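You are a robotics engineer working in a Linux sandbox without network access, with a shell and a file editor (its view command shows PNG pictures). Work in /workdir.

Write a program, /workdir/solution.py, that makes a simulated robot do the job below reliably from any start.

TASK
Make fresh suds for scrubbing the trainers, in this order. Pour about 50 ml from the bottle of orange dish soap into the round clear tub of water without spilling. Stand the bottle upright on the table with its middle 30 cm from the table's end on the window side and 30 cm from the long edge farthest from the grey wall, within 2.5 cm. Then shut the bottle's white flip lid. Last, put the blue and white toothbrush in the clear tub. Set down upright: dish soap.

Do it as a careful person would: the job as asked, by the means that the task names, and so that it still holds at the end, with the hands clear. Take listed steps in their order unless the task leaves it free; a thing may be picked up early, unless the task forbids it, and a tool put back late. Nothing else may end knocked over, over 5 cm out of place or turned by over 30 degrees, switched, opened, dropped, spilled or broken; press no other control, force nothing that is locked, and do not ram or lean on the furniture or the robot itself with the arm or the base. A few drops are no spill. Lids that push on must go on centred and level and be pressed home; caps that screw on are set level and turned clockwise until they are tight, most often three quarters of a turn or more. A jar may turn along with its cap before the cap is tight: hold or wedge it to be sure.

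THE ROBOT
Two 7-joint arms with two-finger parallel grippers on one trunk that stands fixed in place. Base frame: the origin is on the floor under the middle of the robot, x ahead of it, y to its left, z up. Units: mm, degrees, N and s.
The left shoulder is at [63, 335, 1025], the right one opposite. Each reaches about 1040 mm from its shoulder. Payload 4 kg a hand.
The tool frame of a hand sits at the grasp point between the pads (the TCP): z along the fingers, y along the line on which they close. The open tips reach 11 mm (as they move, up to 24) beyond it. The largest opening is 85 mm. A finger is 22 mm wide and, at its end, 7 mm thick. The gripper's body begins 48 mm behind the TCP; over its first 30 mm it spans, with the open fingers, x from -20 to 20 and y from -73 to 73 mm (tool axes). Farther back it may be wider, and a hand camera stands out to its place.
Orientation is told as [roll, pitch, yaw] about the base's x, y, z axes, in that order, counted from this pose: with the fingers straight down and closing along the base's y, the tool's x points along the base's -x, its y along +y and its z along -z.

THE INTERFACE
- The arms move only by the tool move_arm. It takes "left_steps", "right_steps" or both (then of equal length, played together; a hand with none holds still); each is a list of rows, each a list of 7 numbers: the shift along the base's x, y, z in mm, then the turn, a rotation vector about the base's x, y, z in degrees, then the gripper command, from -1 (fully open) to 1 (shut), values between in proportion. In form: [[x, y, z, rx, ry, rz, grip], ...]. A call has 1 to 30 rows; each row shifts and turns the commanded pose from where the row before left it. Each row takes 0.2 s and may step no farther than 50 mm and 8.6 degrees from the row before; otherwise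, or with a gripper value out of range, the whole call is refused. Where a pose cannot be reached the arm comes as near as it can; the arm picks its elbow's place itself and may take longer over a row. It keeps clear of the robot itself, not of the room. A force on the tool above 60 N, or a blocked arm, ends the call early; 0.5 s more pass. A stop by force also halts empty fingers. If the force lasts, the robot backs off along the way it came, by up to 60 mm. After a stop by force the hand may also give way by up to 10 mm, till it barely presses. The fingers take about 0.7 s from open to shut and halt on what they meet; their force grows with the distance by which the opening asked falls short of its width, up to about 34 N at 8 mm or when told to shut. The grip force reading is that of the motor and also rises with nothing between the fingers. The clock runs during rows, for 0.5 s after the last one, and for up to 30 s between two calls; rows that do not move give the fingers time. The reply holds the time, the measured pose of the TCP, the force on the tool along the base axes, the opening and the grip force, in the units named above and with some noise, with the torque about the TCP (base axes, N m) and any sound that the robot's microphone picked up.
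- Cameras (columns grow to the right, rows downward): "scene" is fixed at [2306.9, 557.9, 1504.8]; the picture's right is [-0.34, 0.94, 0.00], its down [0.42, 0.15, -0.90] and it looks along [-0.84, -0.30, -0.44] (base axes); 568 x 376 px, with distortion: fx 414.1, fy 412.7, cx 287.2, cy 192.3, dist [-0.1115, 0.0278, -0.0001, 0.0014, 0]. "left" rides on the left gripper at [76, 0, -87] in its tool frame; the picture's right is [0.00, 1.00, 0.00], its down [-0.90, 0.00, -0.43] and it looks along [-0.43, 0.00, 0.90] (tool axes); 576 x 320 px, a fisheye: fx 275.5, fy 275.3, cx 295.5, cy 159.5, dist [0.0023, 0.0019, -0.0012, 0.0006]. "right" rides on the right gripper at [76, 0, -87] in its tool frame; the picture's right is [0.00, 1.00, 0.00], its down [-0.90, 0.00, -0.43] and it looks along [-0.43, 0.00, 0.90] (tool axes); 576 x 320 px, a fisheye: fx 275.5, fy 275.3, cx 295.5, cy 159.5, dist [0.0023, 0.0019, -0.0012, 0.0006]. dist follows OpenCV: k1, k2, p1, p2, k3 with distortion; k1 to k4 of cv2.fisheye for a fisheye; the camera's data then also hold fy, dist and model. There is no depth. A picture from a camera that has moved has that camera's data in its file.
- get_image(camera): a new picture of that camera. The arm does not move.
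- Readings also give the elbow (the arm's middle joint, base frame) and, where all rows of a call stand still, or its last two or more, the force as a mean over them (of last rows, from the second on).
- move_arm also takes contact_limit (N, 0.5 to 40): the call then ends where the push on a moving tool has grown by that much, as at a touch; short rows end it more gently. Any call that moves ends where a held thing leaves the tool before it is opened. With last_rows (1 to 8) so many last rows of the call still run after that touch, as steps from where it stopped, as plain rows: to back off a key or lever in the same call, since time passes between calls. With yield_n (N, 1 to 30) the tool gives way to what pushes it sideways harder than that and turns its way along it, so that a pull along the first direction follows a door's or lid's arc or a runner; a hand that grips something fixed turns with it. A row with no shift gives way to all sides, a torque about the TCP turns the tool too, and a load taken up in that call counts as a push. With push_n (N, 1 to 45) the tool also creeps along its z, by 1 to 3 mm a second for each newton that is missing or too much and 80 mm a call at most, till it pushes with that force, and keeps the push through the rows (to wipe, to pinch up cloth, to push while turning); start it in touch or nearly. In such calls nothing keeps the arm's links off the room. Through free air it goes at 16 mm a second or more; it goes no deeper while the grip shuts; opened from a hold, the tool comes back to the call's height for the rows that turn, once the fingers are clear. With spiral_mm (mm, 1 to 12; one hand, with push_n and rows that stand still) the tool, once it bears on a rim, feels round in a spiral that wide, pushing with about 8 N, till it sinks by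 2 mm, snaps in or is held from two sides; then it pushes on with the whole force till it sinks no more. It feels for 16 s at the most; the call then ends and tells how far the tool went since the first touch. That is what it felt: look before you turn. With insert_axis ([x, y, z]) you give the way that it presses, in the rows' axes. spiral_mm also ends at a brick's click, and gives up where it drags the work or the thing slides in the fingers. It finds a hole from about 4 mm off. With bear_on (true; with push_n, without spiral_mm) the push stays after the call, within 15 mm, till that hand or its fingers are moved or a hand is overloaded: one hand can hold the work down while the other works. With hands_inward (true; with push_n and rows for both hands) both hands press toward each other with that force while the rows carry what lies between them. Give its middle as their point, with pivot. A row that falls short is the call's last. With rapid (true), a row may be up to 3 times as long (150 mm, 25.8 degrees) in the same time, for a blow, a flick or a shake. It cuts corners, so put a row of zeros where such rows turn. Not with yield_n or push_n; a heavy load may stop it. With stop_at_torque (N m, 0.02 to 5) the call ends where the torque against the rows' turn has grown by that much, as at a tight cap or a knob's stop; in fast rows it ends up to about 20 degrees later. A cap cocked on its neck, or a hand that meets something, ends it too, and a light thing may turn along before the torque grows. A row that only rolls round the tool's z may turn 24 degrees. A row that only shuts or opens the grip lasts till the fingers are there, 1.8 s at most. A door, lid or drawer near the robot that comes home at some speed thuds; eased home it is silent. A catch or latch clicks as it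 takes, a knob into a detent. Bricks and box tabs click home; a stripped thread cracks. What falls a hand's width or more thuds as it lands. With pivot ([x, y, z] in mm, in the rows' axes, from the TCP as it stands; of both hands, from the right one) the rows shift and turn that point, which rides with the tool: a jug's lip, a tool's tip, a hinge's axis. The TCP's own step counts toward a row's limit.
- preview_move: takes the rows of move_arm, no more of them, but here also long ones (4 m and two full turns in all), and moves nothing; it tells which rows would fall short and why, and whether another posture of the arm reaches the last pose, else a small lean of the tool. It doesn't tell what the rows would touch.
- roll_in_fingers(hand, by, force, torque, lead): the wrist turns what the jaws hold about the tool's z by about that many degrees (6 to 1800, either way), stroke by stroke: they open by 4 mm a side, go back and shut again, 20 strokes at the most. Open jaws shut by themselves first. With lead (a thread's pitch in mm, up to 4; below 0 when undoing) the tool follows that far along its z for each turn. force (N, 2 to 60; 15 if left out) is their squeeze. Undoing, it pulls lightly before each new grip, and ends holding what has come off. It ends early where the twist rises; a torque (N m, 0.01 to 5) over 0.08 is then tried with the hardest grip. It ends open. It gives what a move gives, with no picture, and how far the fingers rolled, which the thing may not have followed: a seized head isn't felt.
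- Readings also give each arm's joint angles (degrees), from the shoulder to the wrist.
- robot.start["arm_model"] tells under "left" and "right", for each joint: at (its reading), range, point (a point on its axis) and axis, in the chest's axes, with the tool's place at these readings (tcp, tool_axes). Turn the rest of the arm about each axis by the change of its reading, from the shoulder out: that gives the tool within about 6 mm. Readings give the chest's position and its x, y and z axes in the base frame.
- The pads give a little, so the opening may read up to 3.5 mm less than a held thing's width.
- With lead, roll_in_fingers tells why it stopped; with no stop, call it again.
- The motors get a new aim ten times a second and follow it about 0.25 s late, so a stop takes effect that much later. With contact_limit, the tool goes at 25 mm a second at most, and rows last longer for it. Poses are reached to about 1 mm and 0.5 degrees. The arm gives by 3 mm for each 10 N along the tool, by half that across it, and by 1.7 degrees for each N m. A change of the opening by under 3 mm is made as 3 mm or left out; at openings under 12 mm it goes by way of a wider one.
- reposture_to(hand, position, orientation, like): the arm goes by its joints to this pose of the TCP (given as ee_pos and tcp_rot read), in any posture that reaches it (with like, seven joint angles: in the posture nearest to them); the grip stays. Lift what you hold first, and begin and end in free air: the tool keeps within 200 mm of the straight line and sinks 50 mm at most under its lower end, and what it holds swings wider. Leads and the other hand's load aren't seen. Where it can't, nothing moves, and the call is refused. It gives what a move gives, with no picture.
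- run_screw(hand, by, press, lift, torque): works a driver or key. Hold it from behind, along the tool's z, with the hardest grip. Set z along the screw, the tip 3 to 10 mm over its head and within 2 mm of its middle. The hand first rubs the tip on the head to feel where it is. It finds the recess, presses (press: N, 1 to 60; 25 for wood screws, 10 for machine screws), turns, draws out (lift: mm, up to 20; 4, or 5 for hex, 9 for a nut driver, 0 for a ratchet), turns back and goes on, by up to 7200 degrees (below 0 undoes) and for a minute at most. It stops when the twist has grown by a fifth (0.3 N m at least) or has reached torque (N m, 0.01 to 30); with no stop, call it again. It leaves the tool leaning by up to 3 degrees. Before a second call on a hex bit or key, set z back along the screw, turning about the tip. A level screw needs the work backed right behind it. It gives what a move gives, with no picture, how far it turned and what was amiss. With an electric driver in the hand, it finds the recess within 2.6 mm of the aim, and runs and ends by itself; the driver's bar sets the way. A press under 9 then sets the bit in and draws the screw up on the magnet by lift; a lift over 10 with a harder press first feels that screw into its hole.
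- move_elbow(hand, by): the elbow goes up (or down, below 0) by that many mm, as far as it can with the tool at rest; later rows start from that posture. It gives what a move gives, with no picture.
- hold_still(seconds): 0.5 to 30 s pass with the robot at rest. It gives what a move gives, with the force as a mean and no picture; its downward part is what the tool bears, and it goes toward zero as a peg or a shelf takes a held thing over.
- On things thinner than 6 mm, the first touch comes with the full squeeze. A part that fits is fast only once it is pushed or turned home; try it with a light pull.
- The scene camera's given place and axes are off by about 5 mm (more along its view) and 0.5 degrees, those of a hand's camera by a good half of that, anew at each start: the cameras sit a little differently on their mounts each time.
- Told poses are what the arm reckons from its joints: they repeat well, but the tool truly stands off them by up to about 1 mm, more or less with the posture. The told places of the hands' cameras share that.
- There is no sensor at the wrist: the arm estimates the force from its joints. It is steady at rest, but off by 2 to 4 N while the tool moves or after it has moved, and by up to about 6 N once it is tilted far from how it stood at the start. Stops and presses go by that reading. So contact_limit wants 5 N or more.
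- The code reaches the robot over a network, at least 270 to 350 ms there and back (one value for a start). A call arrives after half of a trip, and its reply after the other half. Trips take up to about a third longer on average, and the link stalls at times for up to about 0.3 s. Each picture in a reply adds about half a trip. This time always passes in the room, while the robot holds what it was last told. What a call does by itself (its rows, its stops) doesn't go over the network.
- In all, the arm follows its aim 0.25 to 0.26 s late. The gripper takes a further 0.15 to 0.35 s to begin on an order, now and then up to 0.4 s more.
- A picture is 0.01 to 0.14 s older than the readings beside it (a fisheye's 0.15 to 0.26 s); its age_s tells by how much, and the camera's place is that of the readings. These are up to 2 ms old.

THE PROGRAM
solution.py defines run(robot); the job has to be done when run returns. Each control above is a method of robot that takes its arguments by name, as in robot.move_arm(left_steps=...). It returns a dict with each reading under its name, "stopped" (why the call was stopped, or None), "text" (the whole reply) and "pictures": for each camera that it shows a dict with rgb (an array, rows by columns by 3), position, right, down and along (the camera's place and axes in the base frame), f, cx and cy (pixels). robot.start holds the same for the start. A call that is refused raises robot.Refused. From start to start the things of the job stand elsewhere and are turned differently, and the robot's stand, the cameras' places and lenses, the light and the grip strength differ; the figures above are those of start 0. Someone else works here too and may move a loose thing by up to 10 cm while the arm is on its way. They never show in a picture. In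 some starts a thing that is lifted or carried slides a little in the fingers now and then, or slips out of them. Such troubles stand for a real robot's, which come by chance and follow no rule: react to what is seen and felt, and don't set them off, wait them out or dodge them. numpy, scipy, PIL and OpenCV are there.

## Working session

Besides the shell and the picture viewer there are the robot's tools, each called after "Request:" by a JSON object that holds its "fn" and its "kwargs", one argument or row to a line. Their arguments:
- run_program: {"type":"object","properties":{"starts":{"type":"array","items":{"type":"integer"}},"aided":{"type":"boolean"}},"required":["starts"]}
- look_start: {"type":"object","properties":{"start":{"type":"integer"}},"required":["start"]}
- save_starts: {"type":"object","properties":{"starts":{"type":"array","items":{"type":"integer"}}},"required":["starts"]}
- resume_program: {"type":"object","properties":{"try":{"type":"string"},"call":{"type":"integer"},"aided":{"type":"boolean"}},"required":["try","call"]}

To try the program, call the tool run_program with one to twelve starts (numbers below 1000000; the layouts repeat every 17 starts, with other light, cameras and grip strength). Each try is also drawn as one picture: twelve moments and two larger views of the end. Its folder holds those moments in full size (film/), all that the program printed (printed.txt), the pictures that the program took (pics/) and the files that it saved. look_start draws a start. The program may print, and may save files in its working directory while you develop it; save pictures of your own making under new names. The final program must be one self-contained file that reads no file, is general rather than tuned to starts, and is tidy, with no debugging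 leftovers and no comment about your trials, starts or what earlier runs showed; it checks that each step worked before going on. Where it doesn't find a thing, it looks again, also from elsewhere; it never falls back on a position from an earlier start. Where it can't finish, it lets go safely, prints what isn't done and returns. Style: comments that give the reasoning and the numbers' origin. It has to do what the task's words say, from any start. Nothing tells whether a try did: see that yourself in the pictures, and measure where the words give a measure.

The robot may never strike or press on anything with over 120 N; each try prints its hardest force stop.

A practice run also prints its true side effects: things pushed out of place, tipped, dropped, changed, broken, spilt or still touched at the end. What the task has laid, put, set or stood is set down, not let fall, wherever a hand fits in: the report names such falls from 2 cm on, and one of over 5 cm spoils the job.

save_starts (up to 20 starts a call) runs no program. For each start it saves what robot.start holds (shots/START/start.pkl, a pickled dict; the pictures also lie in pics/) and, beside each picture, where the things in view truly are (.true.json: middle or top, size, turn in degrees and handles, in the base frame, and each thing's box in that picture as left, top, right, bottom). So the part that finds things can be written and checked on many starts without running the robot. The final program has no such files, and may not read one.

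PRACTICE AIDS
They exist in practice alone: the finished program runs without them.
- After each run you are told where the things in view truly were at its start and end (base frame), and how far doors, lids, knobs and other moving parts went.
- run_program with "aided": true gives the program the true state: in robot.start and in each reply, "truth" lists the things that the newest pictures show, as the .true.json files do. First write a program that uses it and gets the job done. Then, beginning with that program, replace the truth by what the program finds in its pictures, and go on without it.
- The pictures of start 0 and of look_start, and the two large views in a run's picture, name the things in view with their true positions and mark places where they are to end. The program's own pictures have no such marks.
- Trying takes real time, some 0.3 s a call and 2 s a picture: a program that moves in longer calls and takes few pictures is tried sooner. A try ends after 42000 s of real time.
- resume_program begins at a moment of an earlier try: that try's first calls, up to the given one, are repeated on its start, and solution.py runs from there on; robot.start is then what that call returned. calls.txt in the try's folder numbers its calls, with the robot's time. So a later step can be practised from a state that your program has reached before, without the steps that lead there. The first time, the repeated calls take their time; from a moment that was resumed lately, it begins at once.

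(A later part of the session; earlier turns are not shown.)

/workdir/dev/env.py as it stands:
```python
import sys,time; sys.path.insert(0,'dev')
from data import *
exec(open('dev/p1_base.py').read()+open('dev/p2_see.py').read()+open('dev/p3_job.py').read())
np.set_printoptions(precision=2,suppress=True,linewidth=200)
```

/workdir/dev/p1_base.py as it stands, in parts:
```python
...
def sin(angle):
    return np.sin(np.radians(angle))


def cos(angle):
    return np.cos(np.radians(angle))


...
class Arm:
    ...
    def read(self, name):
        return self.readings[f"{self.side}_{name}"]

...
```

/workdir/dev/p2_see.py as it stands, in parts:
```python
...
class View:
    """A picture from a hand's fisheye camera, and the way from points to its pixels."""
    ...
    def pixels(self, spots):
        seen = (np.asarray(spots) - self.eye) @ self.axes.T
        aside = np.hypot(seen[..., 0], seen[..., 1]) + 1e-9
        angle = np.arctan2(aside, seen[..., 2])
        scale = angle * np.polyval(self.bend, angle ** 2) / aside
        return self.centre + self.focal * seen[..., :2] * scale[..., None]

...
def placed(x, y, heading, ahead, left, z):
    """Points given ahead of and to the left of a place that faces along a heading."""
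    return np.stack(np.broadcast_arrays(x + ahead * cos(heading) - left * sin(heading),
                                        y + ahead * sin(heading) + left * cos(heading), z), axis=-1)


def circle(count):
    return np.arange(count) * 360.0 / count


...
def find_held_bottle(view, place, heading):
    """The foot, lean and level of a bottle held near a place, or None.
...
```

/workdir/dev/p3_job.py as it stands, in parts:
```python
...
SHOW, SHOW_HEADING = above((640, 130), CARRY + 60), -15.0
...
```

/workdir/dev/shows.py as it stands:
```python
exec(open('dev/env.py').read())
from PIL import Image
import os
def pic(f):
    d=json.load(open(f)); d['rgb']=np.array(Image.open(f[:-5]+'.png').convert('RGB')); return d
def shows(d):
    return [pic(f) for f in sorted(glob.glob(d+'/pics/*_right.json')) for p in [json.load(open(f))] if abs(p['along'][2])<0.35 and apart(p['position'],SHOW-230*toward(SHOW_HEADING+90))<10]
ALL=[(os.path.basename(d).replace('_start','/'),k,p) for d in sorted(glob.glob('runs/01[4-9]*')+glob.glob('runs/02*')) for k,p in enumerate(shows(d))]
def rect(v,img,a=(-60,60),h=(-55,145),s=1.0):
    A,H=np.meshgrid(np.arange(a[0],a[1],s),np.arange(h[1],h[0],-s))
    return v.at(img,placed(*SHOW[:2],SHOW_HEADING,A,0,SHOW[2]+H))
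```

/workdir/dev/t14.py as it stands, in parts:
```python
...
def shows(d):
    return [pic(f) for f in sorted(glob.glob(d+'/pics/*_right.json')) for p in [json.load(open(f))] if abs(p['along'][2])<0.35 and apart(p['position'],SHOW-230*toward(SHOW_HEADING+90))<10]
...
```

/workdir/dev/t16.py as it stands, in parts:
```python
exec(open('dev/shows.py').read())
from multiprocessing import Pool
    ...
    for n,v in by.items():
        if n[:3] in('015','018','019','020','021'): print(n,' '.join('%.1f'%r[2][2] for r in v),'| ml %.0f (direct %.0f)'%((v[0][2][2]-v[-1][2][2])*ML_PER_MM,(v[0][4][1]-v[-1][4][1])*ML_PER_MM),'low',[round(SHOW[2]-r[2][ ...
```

Request:
{"fn": "run_program", "kwargs": {
  "starts": [123,124,125,127,128,129,130,131,132,133,134,135]
}}

```text
start 123: the program ran to its end; ended at 281 s after 118 calls; force stops 0; side effects: none; picture: runs/027_start123/film.png
truly, at the start (base frame, mm): dish soap bottle middle [788.0, -159.0, 843.0], turned -72.0 degrees; clear water tub middle [753.0, 199.0, 748.0], turned 180.0 degrees; shoe washing table top [1047.0, -65.0, 720.0], turned 180.0 degrees; dish soap flip lid middle [795.0, -180.0, 987.0], turned to 88.0 degrees (shut 0.0, open 150.0); blue toothbrush middle [592.0, 204.0, 728.0], turned -48.0 degrees; water sprayer trigger middle [619.0, 98.0, 908.0], turned to -0.0 degrees (shut 0.0, open 24.0); clear water sprayer middle [626.0, 58.0, 837.0], turned -80.0 degrees; red brush pot middle [582.0, -218.0, 763.0], turned 180.0 degrees
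truly, at the end (base frame, mm): dish soap bottle middle [842.0, -243.0, 843.0], turned -135.0 degrees; clear water tub middle [752.0, 199.0, 748.0], turned -179.0 degrees; shoe washing table top [1047.0, -65.0, 720.0], turned 180.0 degrees; dish soap flip lid middle [842.0, -243.0, 973.0], turned to -0.0 degrees (shut 0.0, open 150.0); blue toothbrush middle [731.0, 223.0, 769.0], turned -49.0 degrees; water sprayer trigger middle [619.0, 98.0, 908.0], turned to -0.0 degrees (shut 0.0, open 24.0); clear water sprayer middle [626.0, 58.0, 837.0], turned -80.0 degrees; red brush pot middle [582.0, -218.0, 763.0], turned 180.0 degrees; green brush pot middle [682.0, -200.0, 763.0], turned 180.0 degrees; beige shoelace middle [648.0, 294.0, 722.0]; beige shoelace middle [654.0, 289.0, 723.0]
truly, parts that move: dish soap flip lid turns from 0 (shut) to 150 (open) degrees: 88 at the start, -0 to 88.3 on the way, -0 at the end; water sprayer trigger turns from 0 (shut) to 24 (open) degrees: -0 at the start, -0 to -0 on the way, -0 at the end; white right trainer tongue turns from 0 (shut) to 150 (open) degrees: 150 at the start, 150 to 150 on the way, 150 at the end
The level has sunk by 14.7 mm: 48 ml are poured.
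Done: pouring the soap.
Done: standing the bottle.
Done: shutting the lid.
Done: putting the toothbrush in the tub.

start 124: the program ran to its end; ended at 284 s after 117 calls; force stops 0; side effects: none; picture: runs/027_start124/film.png
truly, at the start (base frame, mm): dish soap bottle middle [790.0, -96.0, 843.0], turned -72.0 degrees; clear water tub middle [753.0, 249.0, 748.0], turned 180.0 degrees; shoe washing table top [1047.0, -15.0, 720.0], turned 180.0 degrees; blue toothbrush middle [579.0, 292.0, 730.0], turned 75.0 degrees; red brush pot middle [582.0, -168.0, 763.0], turned 180.0 degrees; water sprayer trigger middle [619.0, 148.0, 908.0], turned to -0.0 degrees (shut 0.0, open 24.0); clear water sprayer middle [626.0, 108.0, 837.0], turned -80.0 degrees; green brush pot middle [682.0, -150.0, 763.0], turned 180.0 degrees
truly, at the end (base frame, mm): dish soap bottle middle [841.0, -199.0, 843.0], turned -135.0 degrees; clear water tub middle [751.0, 250.0, 748.0], turned -177.0 degrees; shoe washing table top [1047.0, -15.0, 720.0], turned 180.0 degrees; dish soap flip lid middle [841.0, -199.0, 973.0], turned to -0.0 degrees (shut 0.0, open 150.0); blue toothbrush middle [736.0, 278.0, 769.0], turned -56.0 degrees; water sprayer trigger middle [619.0, 148.0, 908.0], turned to -0.0 degrees (shut 0.0, open 24.0); clear water sprayer middle [626.0, 108.0, 837.0], turned -80.0 degrees; red brush pot middle [582.0, -168.0, 763.0], turned 180.0 degrees; green brush pot middle [682.0, -150.0, 763.0], turned 180.0 degrees; beige shoelace middle [654.0, 339.0, 723.0]; beige shoelace middle [648.0, 344.0, 722.0]
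truly, parts that move: water sprayer trigger turns from 0 (shut) to 24 (open) degrees: -0 at the start, -0 to -0 on the way, -0 at the end; dish soap flip lid turns from 0 (shut) to 150 (open) degrees: 88 at the start, -0 to 88.3 on the way, -0 at the end; white right trainer tongue turns from 0 (shut) to 150 (open) degrees: 150 at the start, 150 to 150 on the way, 150 at the end
The level has sunk by 15.7 mm: 52 ml are poured.
Done: pouring the soap.
Done: standing the bottle.
Done: shutting the lid.
Done: putting the toothbrush in the tub.

start 125: the program ran to its end; ended at 317 s after 132 calls; force stops 0; side effects: none; picture: runs/027_start125/film.png
truly, at the start (base frame, mm): dish soap bottle middle [641.0, 7.0, 843.0], turned -72.0 degrees; clear water tub middle [703.0, 249.0, 748.0], turned 180.0 degrees; shoe washing table top [997.0, -15.0, 720.0], turned 180.0 degrees; dish soap flip lid middle [648.0, -14.0, 987.0], turned to 88.0 degrees (shut 0.0, open 150.0); blue toothbrush middle [538.0, 285.0, 731.0], turned -92.0 degrees; water sprayer trigger middle [569.0, 148.0, 908.0], turned to -0.0 degrees (shut 0.0, open 24.0); red brush pot middle [532.0, -168.0, 763.0], turned 180.0 degrees; clear water sprayer middle [576.0, 108.0, 837.0], turned -80.0 degrees; green brush pot middle [632.0, -150.0, 763.0], turned 180.0 degrees
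truly, at the end (base frame, mm): dish soap bottle middle [795.0, -201.0, 843.0], turned -135.0 degrees; clear water tub middle [704.0, 247.0, 748.0], turned -180.0 degrees; shoe washing table top [997.0, -15.0, 720.0], turned 180.0 degrees; dish soap flip lid middle [795.0, -201.0, 973.0], turned to -0.0 degrees (shut 0.0, open 150.0); blue toothbrush middle [727.0, 273.0, 766.0], turned -141.0 degrees; water sprayer trigger middle [569.0, 148.0, 908.0], turned to -0.0 degrees (shut 0.0, open 24.0); clear water sprayer middle [576.0, 108.0, 837.0], turned -80.0 degrees; red brush pot middle [532.0, -168.0, 763.0], turned 180.0 degrees; green brush pot middle [632.0, -150.0, 763.0], turned 180.0 degrees; beige shoelace middle [607.0, 338.0, 723.0]; beige shoelace middle [597.0, 341.0, 722.0]
truly, parts that move: dish soap flip lid turns from 0 (shut) to 150 (open) degrees: 88 at the start, -0 to 88.3 on the way, -0 at the end; water sprayer trigger turns from 0 (shut) to 24 (open) degrees: -0 at the start, -0 to -0 on the way, -0 at the end; white right trainer tongue turns from 0 (shut) to 150 (open) degrees: 150 at the start, 150 to 150 on the way, 150 at the end
The level has sunk by 15.7 mm: 52 ml are poured.
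Done: pouring the soap.
Done: standing the bottle.
Done: shutting the lid.
Done: putting the toothbrush in the tub.

start 127: the program ran to its end; ended at 284 s after 117 calls; force stops 0; side effects: none; picture: runs/027_start127/film.png
truly, at the start (base frame, mm): dish soap bottle middle [641.0, -43.0, 843.0], turned -72.0 degrees; clear water tub middle [703.0, 199.0, 748.0], turned 180.0 degrees; shoe washing table top [997.0, -65.0, 720.0], turned 180.0 degrees; dish soap flip lid middle [648.0, -64.0, 987.0], turned to 88.0 degrees (shut 0.0, open 150.0); blue toothbrush middle [581.0, 366.0, 728.0], turned 34.0 degrees; water sprayer trigger middle [569.0, 98.0, 908.0], turned to -0.0 degrees (shut 0.0, open 24.0); clear water sprayer middle [576.0, 58.0, 837.0], turned -80.0 degrees; red brush pot middle [532.0, -218.0, 763.0], turned 180.0 degrees; green brush pot middle [632.0, -200.0, 763.0], turned 180.0 degrees; beige shoelace middle [596.0, 294.0, 724.0]; beige shoelace middle [601.0, 294.0, 722.0]
truly, at the end (base frame, mm): dish soap bottle middle [794.0, -248.0, 843.0], turned -135.0 degrees; clear water tub middle [702.0, 200.0, 748.0], turned -180.0 degrees; shoe washing table top [997.0, -65.0, 720.0], turned 180.0 degrees; dish soap flip lid middle [794.0, -248.0, 973.0], turned to -0.0 degrees (shut 0.0, open 150.0); blue toothbrush middle [673.0, 218.0, 766.0], turned -36.0 degrees; water sprayer trigger middle [569.0, 98.0, 908.0], turned to -0.0 degrees (shut 0.0, open 24.0); clear water sprayer middle [576.0, 58.0, 837.0], turned -80.0 degrees; red brush pot middle [532.0, -218.0, 763.0], turned 180.0 degrees; green brush pot middle [632.0, -200.0, 763.0], turned 180.0 degrees; beige shoelace middle [596.0,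 294.0, 724.0]; beige shoelace middle [601.0, 294.0, 722.0]
truly, parts that move: dish soap flip lid turns from 0 (shut) to 150 (open) degrees: 88 at the start, -0 to 88.3 on the way, -0 at the end; water sprayer trigger turns from 0 (shut) to 24 (open) degrees: -0 at the start, -0 to -0 on the way, -0 at the end; white right trainer tongue turns from 0 (shut) to 150 (open) degrees: 150 at the start, 150 to 150 on the way, 150 at the end
The level has sunk by 14.5 mm: 48 ml are poured.
Done: pouring the soap.
Done: standing the bottle.
Done: shutting the lid.
Done: putting the toothbrush in the tub.

start 128: the program ran to its end; ended at 332 s after 129 calls; force stops 0; side effects: none; picture: runs/027_start128/film.png
truly, at the start (base frame, mm): dish soap bottle middle [599.0, 72.0, 843.0], turned -72.0 degrees; clear water tub middle [703.0, 349.0, 748.0], turned 180.0 degrees; shoe washing table top [997.0, 85.0, 720.0], turned 180.0 degrees; dish soap flip lid middle [606.0, 51.0, 987.0], turned to 88.0 degrees (shut 0.0, open 150.0); blue toothbrush middle [546.0, 356.0, 728.0], turned 127.0 degrees; water sprayer trigger middle [569.0, 248.0, 908.0], turned to -0.0 degrees (shut 0.0, open 24.0); clear water sprayer middle [576.0, 208.0, 837.0], turned -80.0 degrees
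truly, at the end (base frame, mm): dish soap bottle middle [789.0, -96.0, 843.0], turned -134.0 degrees; clear water tub middle [701.0, 348.0, 748.0], turned 180.0 degrees; shoe washing table top [997.0, 85.0, 720.0], turned 180.0 degrees; dish soap flip lid middle [789.0, -96.0, 973.0], turned to -0.0 degrees (shut 0.0, open 150.0); blue toothbrush middle [670.0, 332.0, 774.0], turned 46.0 degrees; water sprayer trigger middle [569.0, 248.0, 908.0], turned to -0.0 degrees (shut 0.0, open 24.0); clear water sprayer middle [576.0, 208.0, 837.0], turned -80.0 degrees; red brush pot middle [532.0, -68.0, 763.0], turned 180.0 degrees; green brush pot middle [632.0, -50.0, 763.0], turned 180.0 degrees; beige shoelace middle [604.0, 439.0, 723.0]; beige shoelace middle [598.0, 444.0, 722.0]; yellow soap tub middle [751.0, 169.0, 764.0], turned -163.0 degrees
truly, parts that move: dish soap flip lid turns from 0 (shut) to 150 (open) degrees: 88 at the start, -0 to 88.3 on the way, -0 at the end; water sprayer trigger turns from 0 (shut) to 24 (open) degrees: -0 at the start, -0 to -0 on the way, -0 at the end; white right trainer tongue turns from 0 (shut) to 150 (open) degrees: 150 at the start, 150 to 150 on the way, 150 at the end
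The level has sunk by 15.0 mm: 49 ml are poured.
Done: pouring the soap.
Done: standing the bottle.
Done: shutting the lid.
Done: putting the toothbrush in the tub.

start 129: the program ran to its end; ended at 352 s after 146 calls; force stops 0; side effects: none; picture: runs/027_start129/film.png
truly, at the start (base frame, mm): dish soap bottle middle [783.0, -76.0, 843.0], turned -72.0 degrees; clear water tub middle [753.0, 249.0, 748.0], turned 180.0 degrees; shoe washing table top [1047.0, -15.0, 720.0], turned 180.0 degrees; dish soap flip lid middle [790.0, -97.0, 987.0], turned to 88.0 degrees (shut 0.0, open 150.0); blue toothbrush middle [626.0, 210.0, 728.0], turned -52.0 degrees; water sprayer trigger middle [619.0, 148.0, 908.0], turned to -0.0 degrees (shut 0.0, open 24.0); clear water sprayer middle [626.0, 108.0, 837.0], turned -80.0 degrees; red brush pot middle [582.0, -168.0, 763.0], turned 180.0 degrees; green brush pot middle [682.0, -150.0, 763.0], turned 180.0 degrees
truly, at the end (base frame, mm): dish soap bottle middle [851.0, -197.0, 843.0], turned -135.0 degrees; clear water tub middle [753.0, 249.0, 748.0], turned -180.0 degrees; shoe washing table top [1047.0, -15.0, 720.0], turned 180.0 degrees; dish soap flip lid middle [851.0, -197.0, 973.0], turned to -0.0 degrees (shut 0.0, open 150.0); blue toothbrush middle [765.0, 280.0, 766.0], turned -110.0 degrees; water sprayer trigger middle [619.0, 148.0, 908.0], turned to -0.0 degrees (shut 0.0, open 24.0); clear water sprayer middle [626.0, 108.0, 837.0], turned -80.0 degrees; green brush pot middle [682.0, -150.0, 763.0], turned 180.0 degrees; red brush pot middle [582.0, -168.0, 763.0], turned 180.0 degrees; beige shoelace middle [654.0, 339.0, 723.0]; beige shoelace middle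 [648.0, 344.0, 722.0]
truly, parts that move: dish soap flip lid turns from 0 (shut) to 150 (open) degrees: 88 at the start, -0 to 88.3 on the way, -0 at the end; water sprayer trigger turns from 0 (shut) to 24 (open) degrees: -0 at the start, -0 to -0 on the way, -0 at the end; white right trainer tongue turns from 0 (shut) to 150 (open) degrees: 150 at the start, 150 to 150 on the way, 150 at the end
The level has sunk by 15.2 mm: 50 ml are poured.
Done: pouring the soap.
Done: standing the bottle.
Done: shutting the lid.
Once more: the left hand ended 216 mm off its aim (stopped in row 5 (left hand): the held thing left the tool; the commanded pose is now the measured one).
Done: putting the toothbrush in the tub.

start 130: the program ran to its end; ended at 327 s after 129 calls; force stops 0; side effects: none; picture: runs/027_start130/film.png
truly, at the start (base frame, mm): dish soap bottle middle [599.0, -19.0, 843.0], turned -72.0 degrees; clear water tub middle [703.0, 249.0, 748.0], turned 180.0 degrees; shoe washing table top [997.0, -15.0, 720.0], turned 180.0 degrees; dish soap flip lid middle [606.0, -40.0, 987.0], turned to 88.0 degrees (shut 0.0, open 150.0); blue toothbrush middle [576.0, 210.0, 728.0], turned -52.0 degrees; water sprayer trigger middle [569.0, 148.0, 908.0], turned to -0.0 degrees (shut 0.0, open 24.0); clear water sprayer middle [576.0, 108.0, 837.0], turned -80.0 degrees; red brush pot middle [532.0, -168.0, 763.0], turned 180.0 degrees
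truly, at the end (base frame, mm): dish soap bottle middle [797.0, -195.0, 843.0], turned -135.0 degrees; clear water tub middle [703.0, 249.0, 748.0], turned 180.0 degrees; shoe washing table top [997.0, -15.0, 720.0], turned 180.0 degrees; dish soap flip lid middle [797.0, -195.0, 973.0], turned to -0.0 degrees (shut 0.0, open 150.0); blue toothbrush middle [686.0, 276.0, 769.0], turned -59.0 degrees; water sprayer trigger middle [569.0, 148.0, 908.0], turned to -0.0 degrees (shut 0.0, open 24.0); clear water sprayer middle [576.0, 108.0, 837.0], turned -80.0 degrees; green brush pot middle [632.0, -150.0, 763.0], turned 180.0 degrees; red brush pot middle [532.0, -168.0, 763.0], turned 180.0 degrees; beige shoelace middle [604.0, 339.0, 723.0]; beige shoelace middle [598.0, 344.0, 722.0]
truly, parts that move: dish soap flip lid turns from 0 (shut) to 150 (open) degrees: 88 at the start, -0 to 88.3 on the way, -0 at the end; water sprayer trigger turns from 0 (shut) to 24 (open) degrees: -0 at the start, -0 to -0 on the way, -0 at the end; white right trainer tongue turns from 0 (shut) to 150 (open) degrees: 150 at the start, 150 to 150 on the way, 150 at the end; white left trainer tongue turns from 0 (shut) to 150 (open) degrees: 45.8 at the start, 45.8 to 45.8 on the way, 45.8 at the end
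The level has sunk by 14.5 mm: 48 ml are poured.
Done: pouring the soap.
Done: standing the bottle.
Done: shutting the lid.
Done: putting the toothbrush in the tub.

start 131: the program ran to its end; ended at 275 s after 114 calls; force stops 0; side effects: none; picture: runs/027_start131/film.png
truly, at the start (base frame, mm): dish soap bottle middle [610.0, -117.0, 843.0], turned -72.0 degrees; clear water tub middle [703.0, 149.0, 748.0], turned 180.0 degrees; shoe washing table top [997.0, -115.0, 720.0], turned 180.0 degrees; dish soap flip lid middle [617.0, -138.0, 987.0], turned to 88.0 degrees (shut 0.0, open 150.0); blue toothbrush middle [567.0, 343.0, 728.0], turned 13.0 degrees; water sprayer trigger middle [569.0, 48.0, 908.0], turned to -0.0 degrees (shut 0.0, open 24.0); red brush pot middle [532.0, -268.0, 763.0], turned 180.0 degrees; clear water sprayer middle [576.0, 8.0, 837.0], turned -80.0 degrees; green brush pot middle [632.0, -250.0, 763.0], turned 180.0 degrees
truly, at the end (base frame, mm): dish soap bottle middle [794.0, -296.0, 843.0], turned -134.0 degrees; clear water tub middle [707.0, 152.0, 748.0], turned 180.0 degrees; shoe washing table top [997.0, -115.0, 720.0], turned 180.0 degrees; dish soap flip lid middle [794.0, -296.0, 973.0], turned to -0.0 degrees (shut 0.0, open 150.0); blue toothbrush middle [743.0, 161.0, 775.0], turned -141.0 degrees; water sprayer trigger middle [569.0, 48.0, 908.0], turned to -0.0 degrees (shut 0.0, open 24.0); clear water sprayer middle [576.0, 8.0, 837.0], turned -80.0 degrees; red brush pot middle [532.0, -268.0, 763.0], turned 180.0 degrees; green brush pot middle [632.0, -250.0, 763.0], turned 180.0 degrees; beige shoelace middle [598.0, 244.0, 722.0]; beige shoelace middle [604.0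, 239.0, 723.0]
truly, parts that move: dish soap flip lid turns from 0 (shut) to 150 (open) degrees: 88 at the start, -0 to 88.3 on the way, -0 at the end; water sprayer trigger turns from 0 (shut) to 24 (open) degrees: -0 at the start, -0 to -0 on the way, -0 at the end; white right trainer tongue turns from 0 (shut) to 150 (open) degrees: 150 at the start, 150 to 150 on the way, 150 at the end
The level has sunk by 14.8 mm: 48 ml are poured.
Done: pouring the soap.
Done: standing the bottle.
Done: shutting the lid.
Done: putting the toothbrush in the tub.

start 132: the program ran to its end; ended at 289 s after 119 calls; force stops 0; side effects: none; picture: runs/027_start132/film.png
truly, at the start (base frame, mm): dish soap bottle middle [792.0, -135.0, 843.0], turned -72.0 degrees; clear water tub middle [703.0, 249.0, 748.0], turned 180.0 degrees; shoe washing table top [997.0, -15.0, 720.0], turned 180.0 degrees; dish soap flip lid middle [799.0, -156.0, 987.0], turned to 88.0 degrees (shut 0.0, open 150.0); blue toothbrush middle [597.0, 418.0, 728.0], turned 29.0 degrees; water sprayer trigger middle [569.0, 148.0, 908.0], turned to -0.0 degrees (shut 0.0, open 24.0); clear water sprayer middle [576.0, 108.0, 837.0], turned -80.0 degrees; red brush pot middle [532.0, -168.0, 763.0], turned 180.0 degrees
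truly, at the end (base frame, mm): dish soap bottle middle [794.0, -201.0, 843.0], turned -135.0 degrees; clear water tub middle [703.0, 249.0, 748.0], turned 180.0 degrees; shoe washing table top [997.0, -15.0, 720.0], turned 180.0 degrees; dish soap flip lid middle [794.0, -201.0, 973.0], turned to -0.0 degrees (shut 0.0, open 150.0); blue toothbrush middle [698.0, 284.0, 766.0], turned -66.0 degrees; water sprayer trigger middle [569.0, 148.0, 908.0], turned to -0.0 degrees (shut 0.0, open 24.0); clear water sprayer middle [576.0, 108.0, 837.0], turned -80.0 degrees; red brush pot middle [532.0, -168.0, 763.0], turned 180.0 degrees; green brush pot middle [632.0, -150.0, 763.0], turned 180.0 degrees; beige shoelace middle [603.0, 334.0, 723.0]; beige shoelace middle [600.0, 338.0, 722.0]
truly, parts that move: dish soap flip lid turns from 0 (shut) to 150 (open) degrees: 88 at the start, -0 to 88.3 on the way, -0 at the end; water sprayer trigger turns from 0 (shut) to 24 (open) degrees: -0 at the start, -0 to -0 on the way, -0 at the end; white left trainer tongue turns from 0 (shut) to 150 (open) degrees: 45.8 at the start, 45.8 to 45.8 on the way, 45.8 at the end; white right trainer tongue turns from 0 (shut) to 150 (open) degrees: 150 at the start, 150 to 150 on the way, 150 at the end
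The level has sunk by 15.1 mm: 50 ml are poured.
Done: pouring the soap.
Done: standing the bottle.
Done: shutting the lid.
Done: putting the toothbrush in the tub.

start 133: the program ran to its end; ended at 283 s after 115 calls; force stops 0; side effects: none; picture: runs/027_start133/film.png
truly, at the start (base frame, mm): dish soap bottle middle [705.0, -79.0, 843.0], turned -72.0 degrees; clear water tub middle [803.0, 199.0, 748.0], turned 180.0 degrees; shoe washing table top [1097.0, -65.0, 720.0], turned 180.0 degrees; dish soap flip lid middle [712.0, -100.0, 987.0], turned to 88.0 degrees (shut 0.0, open 150.0); blue toothbrush middle [667.0, 226.0, 730.0], turned 88.0 degrees; water sprayer trigger middle [669.0, 98.0, 908.0], turned to -0.0 degrees (shut 0.0, open 24.0); clear water sprayer middle [676.0, 58.0, 837.0], turned -80.0 degrees; red brush pot middle [632.0, -218.0, 763.0], turned 180.0 degrees
truly, at the end (base frame, mm): dish soap bottle middle [887.0, -246.0, 843.0], turned -135.0 degrees; clear water tub middle [803.0, 199.0, 748.0], turned -180.0 degrees; shoe washing table top [1097.0, -65.0, 720.0], turned 180.0 degrees; dish soap flip lid middle [887.0, -246.0, 973.0], turned to -0.0 degrees (shut 0.0, open 150.0); blue toothbrush middle [832.0, 212.0, 769.0], turned -151.0 degrees; water sprayer trigger middle [669.0, 98.0, 908.0], turned to -0.0 degrees (shut 0.0, open 24.0); clear water sprayer middle [676.0, 58.0, 837.0], turned -80.0 degrees; red brush pot middle [632.0, -218.0, 763.0], turned 180.0 degrees; green brush pot middle [732.0, -200.0, 763.0], turned 180.0 degrees; beige shoelace middle [699.0, 294.0, 722.0]; beige shoelace middle [705.0, 288.0, 723.0]
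truly, parts that move: dish soap flip lid turns from 0 (shut) to 150 (open) degrees: 88 at the start, -0 to 88.3 on the way, -0 at the end; water sprayer trigger turns from 0 (shut) to 24 (open) degrees: -0 at the start, -0 to -0 on the way, -0 at the end; white right trainer tongue turns from 0 (shut) to 150 (open) degrees: 150 at the start, 150 to 150 on the way, 150 at the end
The level has sunk by 15.0 mm: 49 ml are poured.
Done: pouring the soap.
Done: standing the bottle.
Done: shutting the lid.
Done: putting the toothbrush in the tub.

start 134: the program ran to its end; ended at 326 s after 134 calls; force stops 0; side effects: none; picture: runs/027_start134/film.png
truly, at the start (base frame, mm): dish soap bottle middle [793.0, -130.0, 843.0], turned -72.0 degrees; clear water tub middle [753.0, 199.0, 748.0], turned 180.0 degrees; shoe washing table top [1047.0, -65.0, 720.0], turned 180.0 degrees; dish soap flip lid middle [800.0, -151.0, 987.0], turned to 88.0 degrees (shut 0.0, open 150.0); blue toothbrush middle [591.0, 204.0, 728.0], turned -51.0 degrees; water sprayer trigger middle [619.0, 98.0, 908.0], turned to -0.0 degrees (shut 0.0, open 24.0)
truly, at the end (base frame, mm): dish soap bottle middle [846.0, -240.0, 843.0], turned -135.0 degrees; clear water tub middle [759.0, 200.0, 748.0], turned -180.0 degrees; shoe washing table top [1047.0, -65.0, 720.0], turned 180.0 degrees; dish soap flip lid middle [846.0, -240.0, 973.0], turned to -0.0 degrees (shut 0.0, open 150.0); blue toothbrush middle [786.0, 217.0, 774.0], turned -142.0 degrees; water sprayer trigger middle [619.0, 98.0, 908.0], turned to -0.0 degrees (shut 0.0, open 24.0); clear water sprayer middle [626.0, 58.0, 837.0], turned -80.0 degrees; green brush pot middle [682.0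, -200.0, 763.0], turned 180.0 degrees; red brush pot middle [582.0, -218.0, 763.0], turned 180.0 degrees; beige shoelace middle [648.0, 294.0, 722.0]; beige shoelace middle [654.0, 289.0, 723.0]
truly, parts that move: dish soap flip lid turns from 0 (shut) to 150 (open) degrees: 88 at the start, -0 to 88.4 on the way, -0 at the end; water sprayer trigger turns from 0 (shut) to 24 (open) degrees: -0 at the start, -0 to -0 on the way, -0 at the end; white left trainer tongue turns from 0 (shut) to 150 (open) degrees: 45.8 at the start, 45.8 to 45.8 on the way, 45.8 at the end; white right trainer tongue turns from 0 (shut) to 150 (open) degrees: 150 at the start, 150 to 150 on the way, 150 at the end
The level has sunk by 16.3 mm: 54 ml are poured.
Done: pouring the soap.
Done: standing the bottle.
Done: shutting the lid.
Done: putting the toothbrush in the tub.

start 135: the program ran to its end; ended at 295 s after 118 calls; force stops 0; side effects: none; picture: runs/027_start135/film.png
truly, at the start (base frame, mm): dish soap bottle middle [661.0, -76.0, 843.0], turned -72.0 degrees; clear water tub middle [753.0, 199.0, 748.0], turned -180.0 degrees; shoe washing table top [1047.0, -65.0, 720.0], turned -180.0 degrees; dish soap flip lid middle [668.0, -97.0, 987.0], turned to 88.0 degrees (shut 0.0, open 150.0); blue toothbrush middle [608.0, 223.0, 730.0], turned -94.0 degrees; water sprayer trigger middle [619.0, 98.0, 908.0], turned to -0.0 degrees (shut 0.0, open 24.0); clear water sprayer middle [626.0, 58.0, 837.0], turned -80.0 degrees
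truly, at the end (base frame, mm): dish soap bottle middle [846.0, -246.0, 843.0], turned -136.0 degrees; clear water tub middle [753.0, 199.0, 748.0], turned -180.0 degrees; shoe washing table top [1047.0, -65.0, 720.0], turned -180.0 degrees; dish soap flip lid middle [846.0, -246.0, 973.0], turned to -0.0 degrees (shut 0.0, open 150.0); blue toothbrush middle [771.0, 228.0, 769.0], turned -135.0 degrees; water sprayer trigger middle [619.0, 98.0, 908.0], turned to -0.0 degrees (shut 0.0, open 24.0); clear water sprayer middle [626.0, 58.0, 837.0], turned -80.0 degrees; red brush pot middle [582.0, -218.0, 763.0], turned -180.0 degrees; green brush pot middle [682.0, -200.0, 763.0], turned -180.0 degrees; beige shoelace middle [649.0, 290.0, 723.0]; beige shoelace middle [647.0, 296.0, 722.0]
truly, parts that move: dish soap flip lid turns from 0 (shut) to 150 (open) degrees: 88 at the start, -0 to 88.3 on the way, -0 at the end; water sprayer trigger turns from 0 (shut) to 24 (open) degrees: -0 at the start, -0 to -0 on the way, -0 at the end; white right trainer tongue turns from 0 (shut) to 150 (open) degrees: 150 at the start, 150 to 150 on the way, 150 at the end
The level has sunk by 16.0 mm: 53 ml are poured.
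Done: pouring the soap.
Done: standing the bottle.
Done: shutting the lid.
Done: putting the toothbrush in the tub.
```

```bash
cd /workdir; cmp solution.py dev/final_v3.py && echo same; sed -e "s/n\[:3\] in('015','018','019','020','021')/n[:3] in('027',)/" -e "s#exec(open('dev/shows.py').read())#exec(open('dev/shows.py').read().replace(\"glob.glob('runs/01[4-9]*')+glob.glob('runs/02*')\",\"glob.glob('runs/027*')\"))#" dev/t16.py > dev/t27.py; python3 dev/t27.py; cat dev/t14.py; ls runs/027_start129 runs/027_start129/film
python3 - <<'E'
import math
D={123:((1047,-65),(842,-243)),124:((1047,-15),(841,-199)),125:((997,-15),(795,-201)),127:((997,-65),(794,-248)),128:((997,85),(789,-96)),129:((1047,-15),(851,-197)),130:((997,-15),(797,-195)),131:((997,-115),(794,-296)),132:((997,-15),(794,-201)),133:((1097,-65),(887,-246)),134:((1047,-65),(846,-240)),135:((1047,-65),(846,-246))}
print({k:round(math.hypot(b[0]-t[0]+205,b[1]-t[1]+185),1) for k,(t,b) in D.items()})
E
```

```text
same
none 0 level diff -5.154154327085393 11.605521904607992 lean diff 2.7375536016933024 8.389167540364529 fit 0.49 cpu 0.544717955597561
027/123 0 fit 86.4 direct 87.0 low -3 lean -0.6 0.8
027/123 1 fit 86.0 direct 86.9 low -0 lean -0.2 1.4
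027/123 2 fit 78.6 direct 98.1 low 6 lean -1.6 -21.0
027/123 3 fit 78.4 direct 79.2 low 0 lean -0.4 1.1
027/123 4 fit 71.4 direct 110.9 low 6 lean -1.9 -26.0
027/123 5 fit 71.3 direct 72.4 low -0 lean -0.1 1.3
027/124 0 fit 98.9 direct 99.6 low 1 lean 0.2 1.5
027/124 1 fit 98.9 direct 99.6 low 1 lean 0.4 1.5
027/124 2 fit 90.2 direct 91.8 low 2 lean -0.8 -5.3
027/124 3 fit 90.1 direct 90.8 low 2 lean -0.7 0.1
027/124 4 fit 83.2 direct 114.3 low 14 lean -3.8 -22.1
027/124 5 fit 83.2 direct 83.8 low 0 lean -0.2 1.0
027/125 0 fit 89.9 direct 90.5 low 0 lean -0.9 0.7
027/125 1 fit 89.9 direct 90.6 low 0 lean -0.9 0.7
027/125 2 fit 81.4 direct 100.7 low 5 lean -1.4 -20.6
027/125 3 fit 81.3 direct 81.9 low 0 lean 0.0 1.6
027/125 4 fit 77.0 direct 104.4 low 0 lean 0.1 -22.7
027/125 5 fit 77.0 direct 77.4 low 0 lean 0.0 1.6
027/125 6 fit 74.1 direct 113.6 low 5 lean -2.0 -25.2
027/125 7 fit 74.2 direct 74.9 low 0 lean -0.2 1.3
027/127 0 fit 87.7 direct 88.3 low 2 lean -1.7 -0.2
027/127 1 fit 87.7 direct 88.2 low 0 lean -0.0 0.9
027/127 2 fit 78.7 direct 111.6 low 13 lean -3.8 -23.9
027/127 3 fit 78.4 direct 79.0 low 7 lean 0.3 2.2
027/127 4 fit 73.3 direct 135.7 low 12 lean -0.3 -22.0
027/127 5 fit 73.2 direct 74.0 low -0 lean 0.2 2.1
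027/128 0 fit 115.7 direct 115.8 low -3 lean -1.1 0.6
027/128 1 fit 115.8 direct 115.8 low -3 lean -1.1 0.6
027/128 2 fit 107.3 direct 107.2 low -1 lean 0.8 2.5
027/128 3 fit 107.2 direct 107.1 low -1 lean 0.9 2.5
027/128 4 fit 102.7 direct 102.7 low 0 lean -0.6 1.2
027/128 5 fit 102.7 direct 102.7 low 0 lean -0.6 1.2
027/128 6 fit 100.7 direct 100.9 low 1 lean 0.4 2.3
027/128 7 fit 100.7 direct 100.9 low 1 lean 0.4 2.3
027/129 0 fit 95.5 direct 95.5 low -4 lean -1.2 0.8
027/129 1 fit 95.8 direct 95.7 low 1 lean -0.3 1.4
027/129 3 fit 88.5 direct 88.6 low 0 lean -0.2 1.8
027/129 4 fit 82.0 direct 107.6 low 2 lean -0.9 -21.7
027/129 5 fit 82.0 direct 82.0 low 2 lean -0.9 1.2
027/129 6 fit 81.0 direct 82.8 low 8 lean -1.6 -10.6
027/129 7 fit 80.7 direct 80.8 low -0 lean 0.1 2.1
027/130 0 fit 103.6 direct 103.9 low -3 lean -1.4 0.1
027/130 1 fit 103.5 direct 104.0 low -1 lean -0.1 1.3
027/130 2 fit 96.2 direct 96.7 low -0 lean 0.1 1.6
027/130 3 fit 96.2 direct 96.7 low -0 lean 0.0 1.5
027/130 4 fit 90.4 direct 90.8 low 0 lean 0.1 1.9
027/130 5 fit 90.4 direct 90.9 low 0 lean 0.1 1.8
027/130 6 fit 89.2 direct 89.6 low 1 lean 0.0 1.4
027/130 7 fit 89.0 direct 89.4 low 1 lean -0.4 1.5
027/131 0 fit 102.6 direct 103.0 low -1 lean -0.5 1.0
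027/131 1 fit 102.5 direct 103.1 low -1 lean -0.3 1.0
027/131 2 fit 91.5 direct 92.3 low -0 lean 0.5 0.2
027/131 3 fit 91.5 direct 91.9 low -0 lean 0.1 1.6
027/131 4 fit 87.7 direct 89.3 low 0 lean -0.1 -5.8
027/131 5 fit 87.7 direct 88.2 low 0 lean -0.4 0.9
027/132 0 fit 94.8 direct 95.1 low 2 lean -0.2 1.2
027/132 1 fit 94.8 direct 95.1 low 0 lean -0.6 0.8
027/132 2 fit 81.8 direct 81.9 low 4 lean -2.0 -0.2
027/132 3 fit 82.2 direct 82.6 low -0 lean 0.3 2.2
027/132 4 fit 79.7 direct 80.0 low 7 lean -2.2 -0.3
027/132 5 fit 79.8 direct 80.0 low 0 lean 0.2 1.8
027/133 0 fit 98.1 direct 98.1 low 1 lean -0.8 0.4
027/133 1 fit 98.2 direct 98.6 low -0 lean -0.2 1.2
027/133 2 fit 90.6 direct 90.9 low 0 lean -0.2 1.6
027/133 3 fit 90.3 direct 90.5 low 0 lean 0.2 1.5
027/133 4 fit 83.2 direct 85.4 low -1 lean -0.3 -9.4
027/133 5 fit 83.2 direct 83.4 low -1 lean -0.4 1.3
027/134 0 fit 89.7 direct 90.0 low -3 lean -1.1 0.8
027/134 1 fit 89.5 direct 89.6 low -0 lean -0.2 1.6
027/134 2 fit 82.7 direct 85.3 low 1 lean -0.3 -10.5
027/134 3 fit 82.4 direct 82.7 low 1 lean -0.4 1.5
027/134 4 fit 76.3 direct 92.0 low -0 lean -3.6 -24.6
027/134 5 fit 76.4 direct 76.8 low 1 lean -0.1 1.8
027/134 6 fit 73.4 direct 93.9 low 2 lean -3.2 -25.5
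027/134 7 fit 73.2 direct 73.4 low -0 lean -0.0 2.1
027/135 0 fit 94.9 direct 95.8 low 4 lean 0.3 1.4
027/135 1 fit 94.9 direct 95.8 low -0 lean 0.1 0.9
027/135 2 fit 87.7 direct 102.8 low 4 lean -2.0 -17.1
027/135 3 fit 87.8 direct 88.9 low 1 lean -0.6 0.5
027/135 4 fit 79.0 direct 111.0 low 0 lean -0.2 -23.3
027/135 5 fit 78.9 direct 79.9 low 0 lean -0.2 1.4
dry repeat []
027/123 86.4 86.0 78.6 78.4 71.4 71.3 | ml 50 (direct 48) low [-3, 0, 6, 0, 6, 0]
027/124 98.9 98.9 90.2 90.1 83.2 83.2 | ml 52 (direct 52) low [1, 1, 2, 2, 14, 0]
027/125 89.9 89.9 81.4 81.3 77.0 77.0 74.1 74.2 | ml 51 (direct 51) low [0, 0, 5, 0, 0, 0, 5, 0]
027/127 87.7 87.7 78.7 78.4 73.3 73.2 | ml 48 (direct 47) low [2, 0, 13, 7, 12, 0]
027/128 115.7 115.8 107.3 107.2 102.7 102.7 100.7 100.7 | ml 49 (direct 49) low [-3, -3, -1, -1, 0, 0, 1, 1]
027/129 95.5 95.8 88.6 88.5 82.0 82.0 81.0 80.7 | ml 49 (direct 48) low [-4, 1, 12, 0, 2, 2, 8, 0]
027/130 103.6 103.5 96.2 96.2 90.4 90.4 89.2 89.0 | ml 48 (direct 48) low [-3, -1, 0, 0, 0, 0, 1, 1]
027/131 102.6 102.5 91.5 91.5 87.7 87.7 | ml 49 (direct 49) low [-1, -1, 0, 0, 0, 0]
027/132 94.8 94.8 81.8 82.2 79.7 79.8 | ml 49 (direct 49) low [2, 0, 4, 0, 7, 0]
027/133 98.1 98.2 90.6 90.3 83.2 83.2 | ml 49 (direct 48) low [1, 0, 0, 0, -1, -1]
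027/134 89.7 89.5 82.7 82.4 76.3 76.4 73.4 73.2 | ml 54 (direct 54) low [-3, 0, 1, 1, 0, 1, 2, 0]
027/135 94.9 94.9 87.7 87.8 79.0 78.9 | ml 53 (direct 52) low [4, 0, 4, 1, 0, 0]
exec(open('dev/env.py').read())
from PIL import Image
_bf=best_fit; FITS=[]
def best_fit(*a,**k):
    r=_bf(*a,**k); FITS.append(round(r[1],2)); return r
def pic(f):
    d=json.load(open(f)); d['rgb']=np.array(Image.open(f[:-5]+'.png').convert('RGB')); return d
def shows(d):
    return [pic(f) for f in sorted(glob.glob(d+'/pics/*_right.json')) for p in [json.load(open(f))] if abs(p['along'][2])<0.35 and apart(p['position'],SHOW-230*toward(SHOW_HEADING+90))<10]
if __name__=='__main__':
  tiles=[]
  for s in sys.argv[1:]:
    for p in shows('runs/'+s):
        v=View(p); foot,lean,level=find_held_bottle(v,SHOW,SHOW_HEADING); print(s,foot,'lean %.1f level %.1f'%(lean,level),FITS[-1],'eye',v.eye[2]-foot[2])
        im=cv2.resize(p['rgb'],None,fx=2,fy=2,interpolation=cv2.INTER_CUBIC)
        for a in (-41,41):
            for h in (5.5,level+a*np.tan(np.radians(lean))):
                q=v.pixels(placed(*foot[:2],SHOW_HEADING,a*cos(lean)+h*sin(lean),0,foot[2]+h*cos(lean)-a*sin(lean)))*2+.5
                cv2.circle(im,tuple(q.astype(int).tolist()),3,(255,0,0),-1)
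        t=im[120:560,440:760].copy(); cv2.putText(t,'%s %.1f'%(s[-3:],level),(5,20),0,.6,(255,255,0),2); tiles.append(t)
  while len(tiles)%4: tiles.append(tiles[0]*0)
  cv2.imwrite('dev/m.jpg',np.vstack([np.hstack(tiles[i:i+4]) for i in range(0,len(tiles),4)])[...,::-1])
runs/027_start129:
calls.txt
film
film.png
pics
printed.txt
solution.py

runs/027_start129/film:
00_0s.png
01_24s.png
02_45s.png
03_70s.png
04_91s.png
05_116s.png
06_139s.png
07_171s.png
08_203s.png
09_257s.png
10_303s.png
11_352s.png
{123: 7.0, 124: 1.4, 125: 3.2, 127: 2.8, 128: 5.0, 129: 9.5, 130: 7.1, 131: 4.5, 132: 2.2, 133: 6.4, 134: 10.8, 135: 5.7}
```

View /workdir/runs/027_start129/film.png

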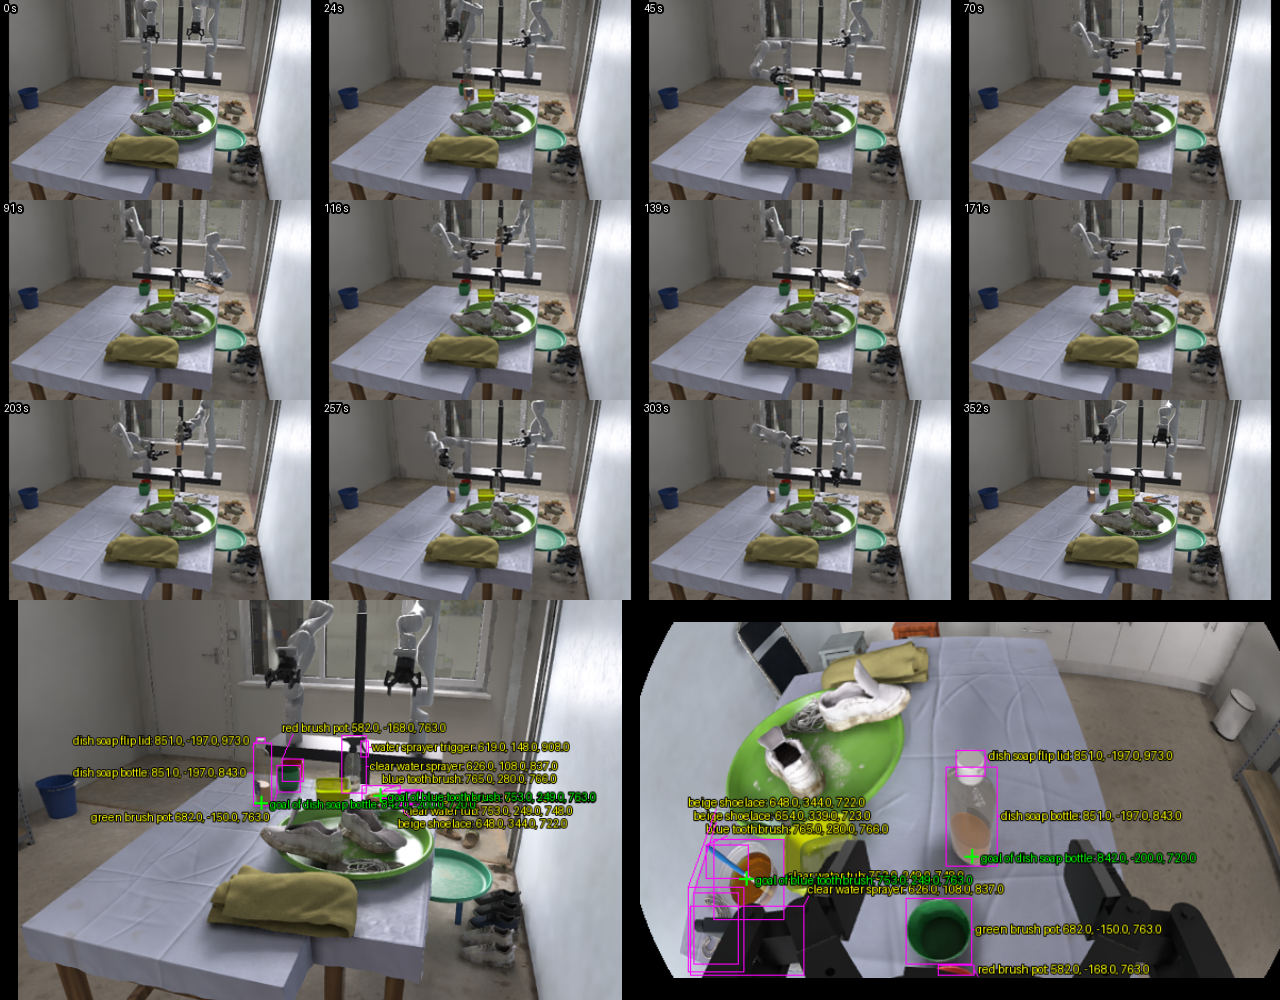

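```bash
cd /workdir; cat > dev/t28.py <<'E'
exec(open('dev/t14.py').read().split("if __name__")[0])
def tile(p,name):
    v=View(p); foot,lean,level=find_held_bottle(v,SHOW,SHOW_HEADING)
    im=cv2.resize(p['rgb'],None,fx=2,fy=2,interpolation=cv2.INTER_CUBIC)
    for a in (-41,41):
        for h in (5.5,level+a*np.tan(np.radians(lean))):
            q=v.pixels(placed(*foot[:2],SHOW_HEADING,a*cos(lean)+h*sin(lean),0,foot[2]+h*cos(lean)-a*sin(lean)))*2+.5
            cv2.circle(im,tuple(q.astype(int).tolist()),3,(255,0,0),-1)
    t=im[110:520,460:740].copy(); cv2.putText(t,'%s %.1f'%(name,level),(5,20),0,.6,(255,255,0),2); return t
T=[]; E=[]
for d in sorted(glob.glob('runs/027*')):
    s=shows(d); n=d[-3:]
    T+=[tile(s[1],n+' first'),tile(s[-1],n+' last')]
    if n in('123','124','127'): E+=[tile(s[-2],n+' 1st read'),tile(s[-1],n+' 2nd read')]
cv2.imwrite('dev/m1.jpg',np.vstack([np.hstack(T[i:i+6]) for i in range(0,24,6)])[...,::-1])
cv2.imwrite('dev/m2.jpg',np.hstack(E)[...,::-1])
L=[]
for d in sorted(glob.glob('runs/027*')):
    f=sorted(glob.glob(d+'/pics/*_left.png'))[-1]; g=sorted(glob.glob(d+'/pics/*_right.png'))[-1]
    a=cv2.imread(f)[:, 130:450]; b=cv2.imread(g)[:,190:400]; t=np.hstack([a,b]); cv2.putText(t,d[-3:],(5,20),0,.7,(0,255,255),2); L.append(t)
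cv2.imwrite('dev/m3.jpg',np.vstack([np.hstack(L[i:i+3]) for i in range(0,12,3)]))
E
python3 dev/t28.py
```

```text
(no output)
```

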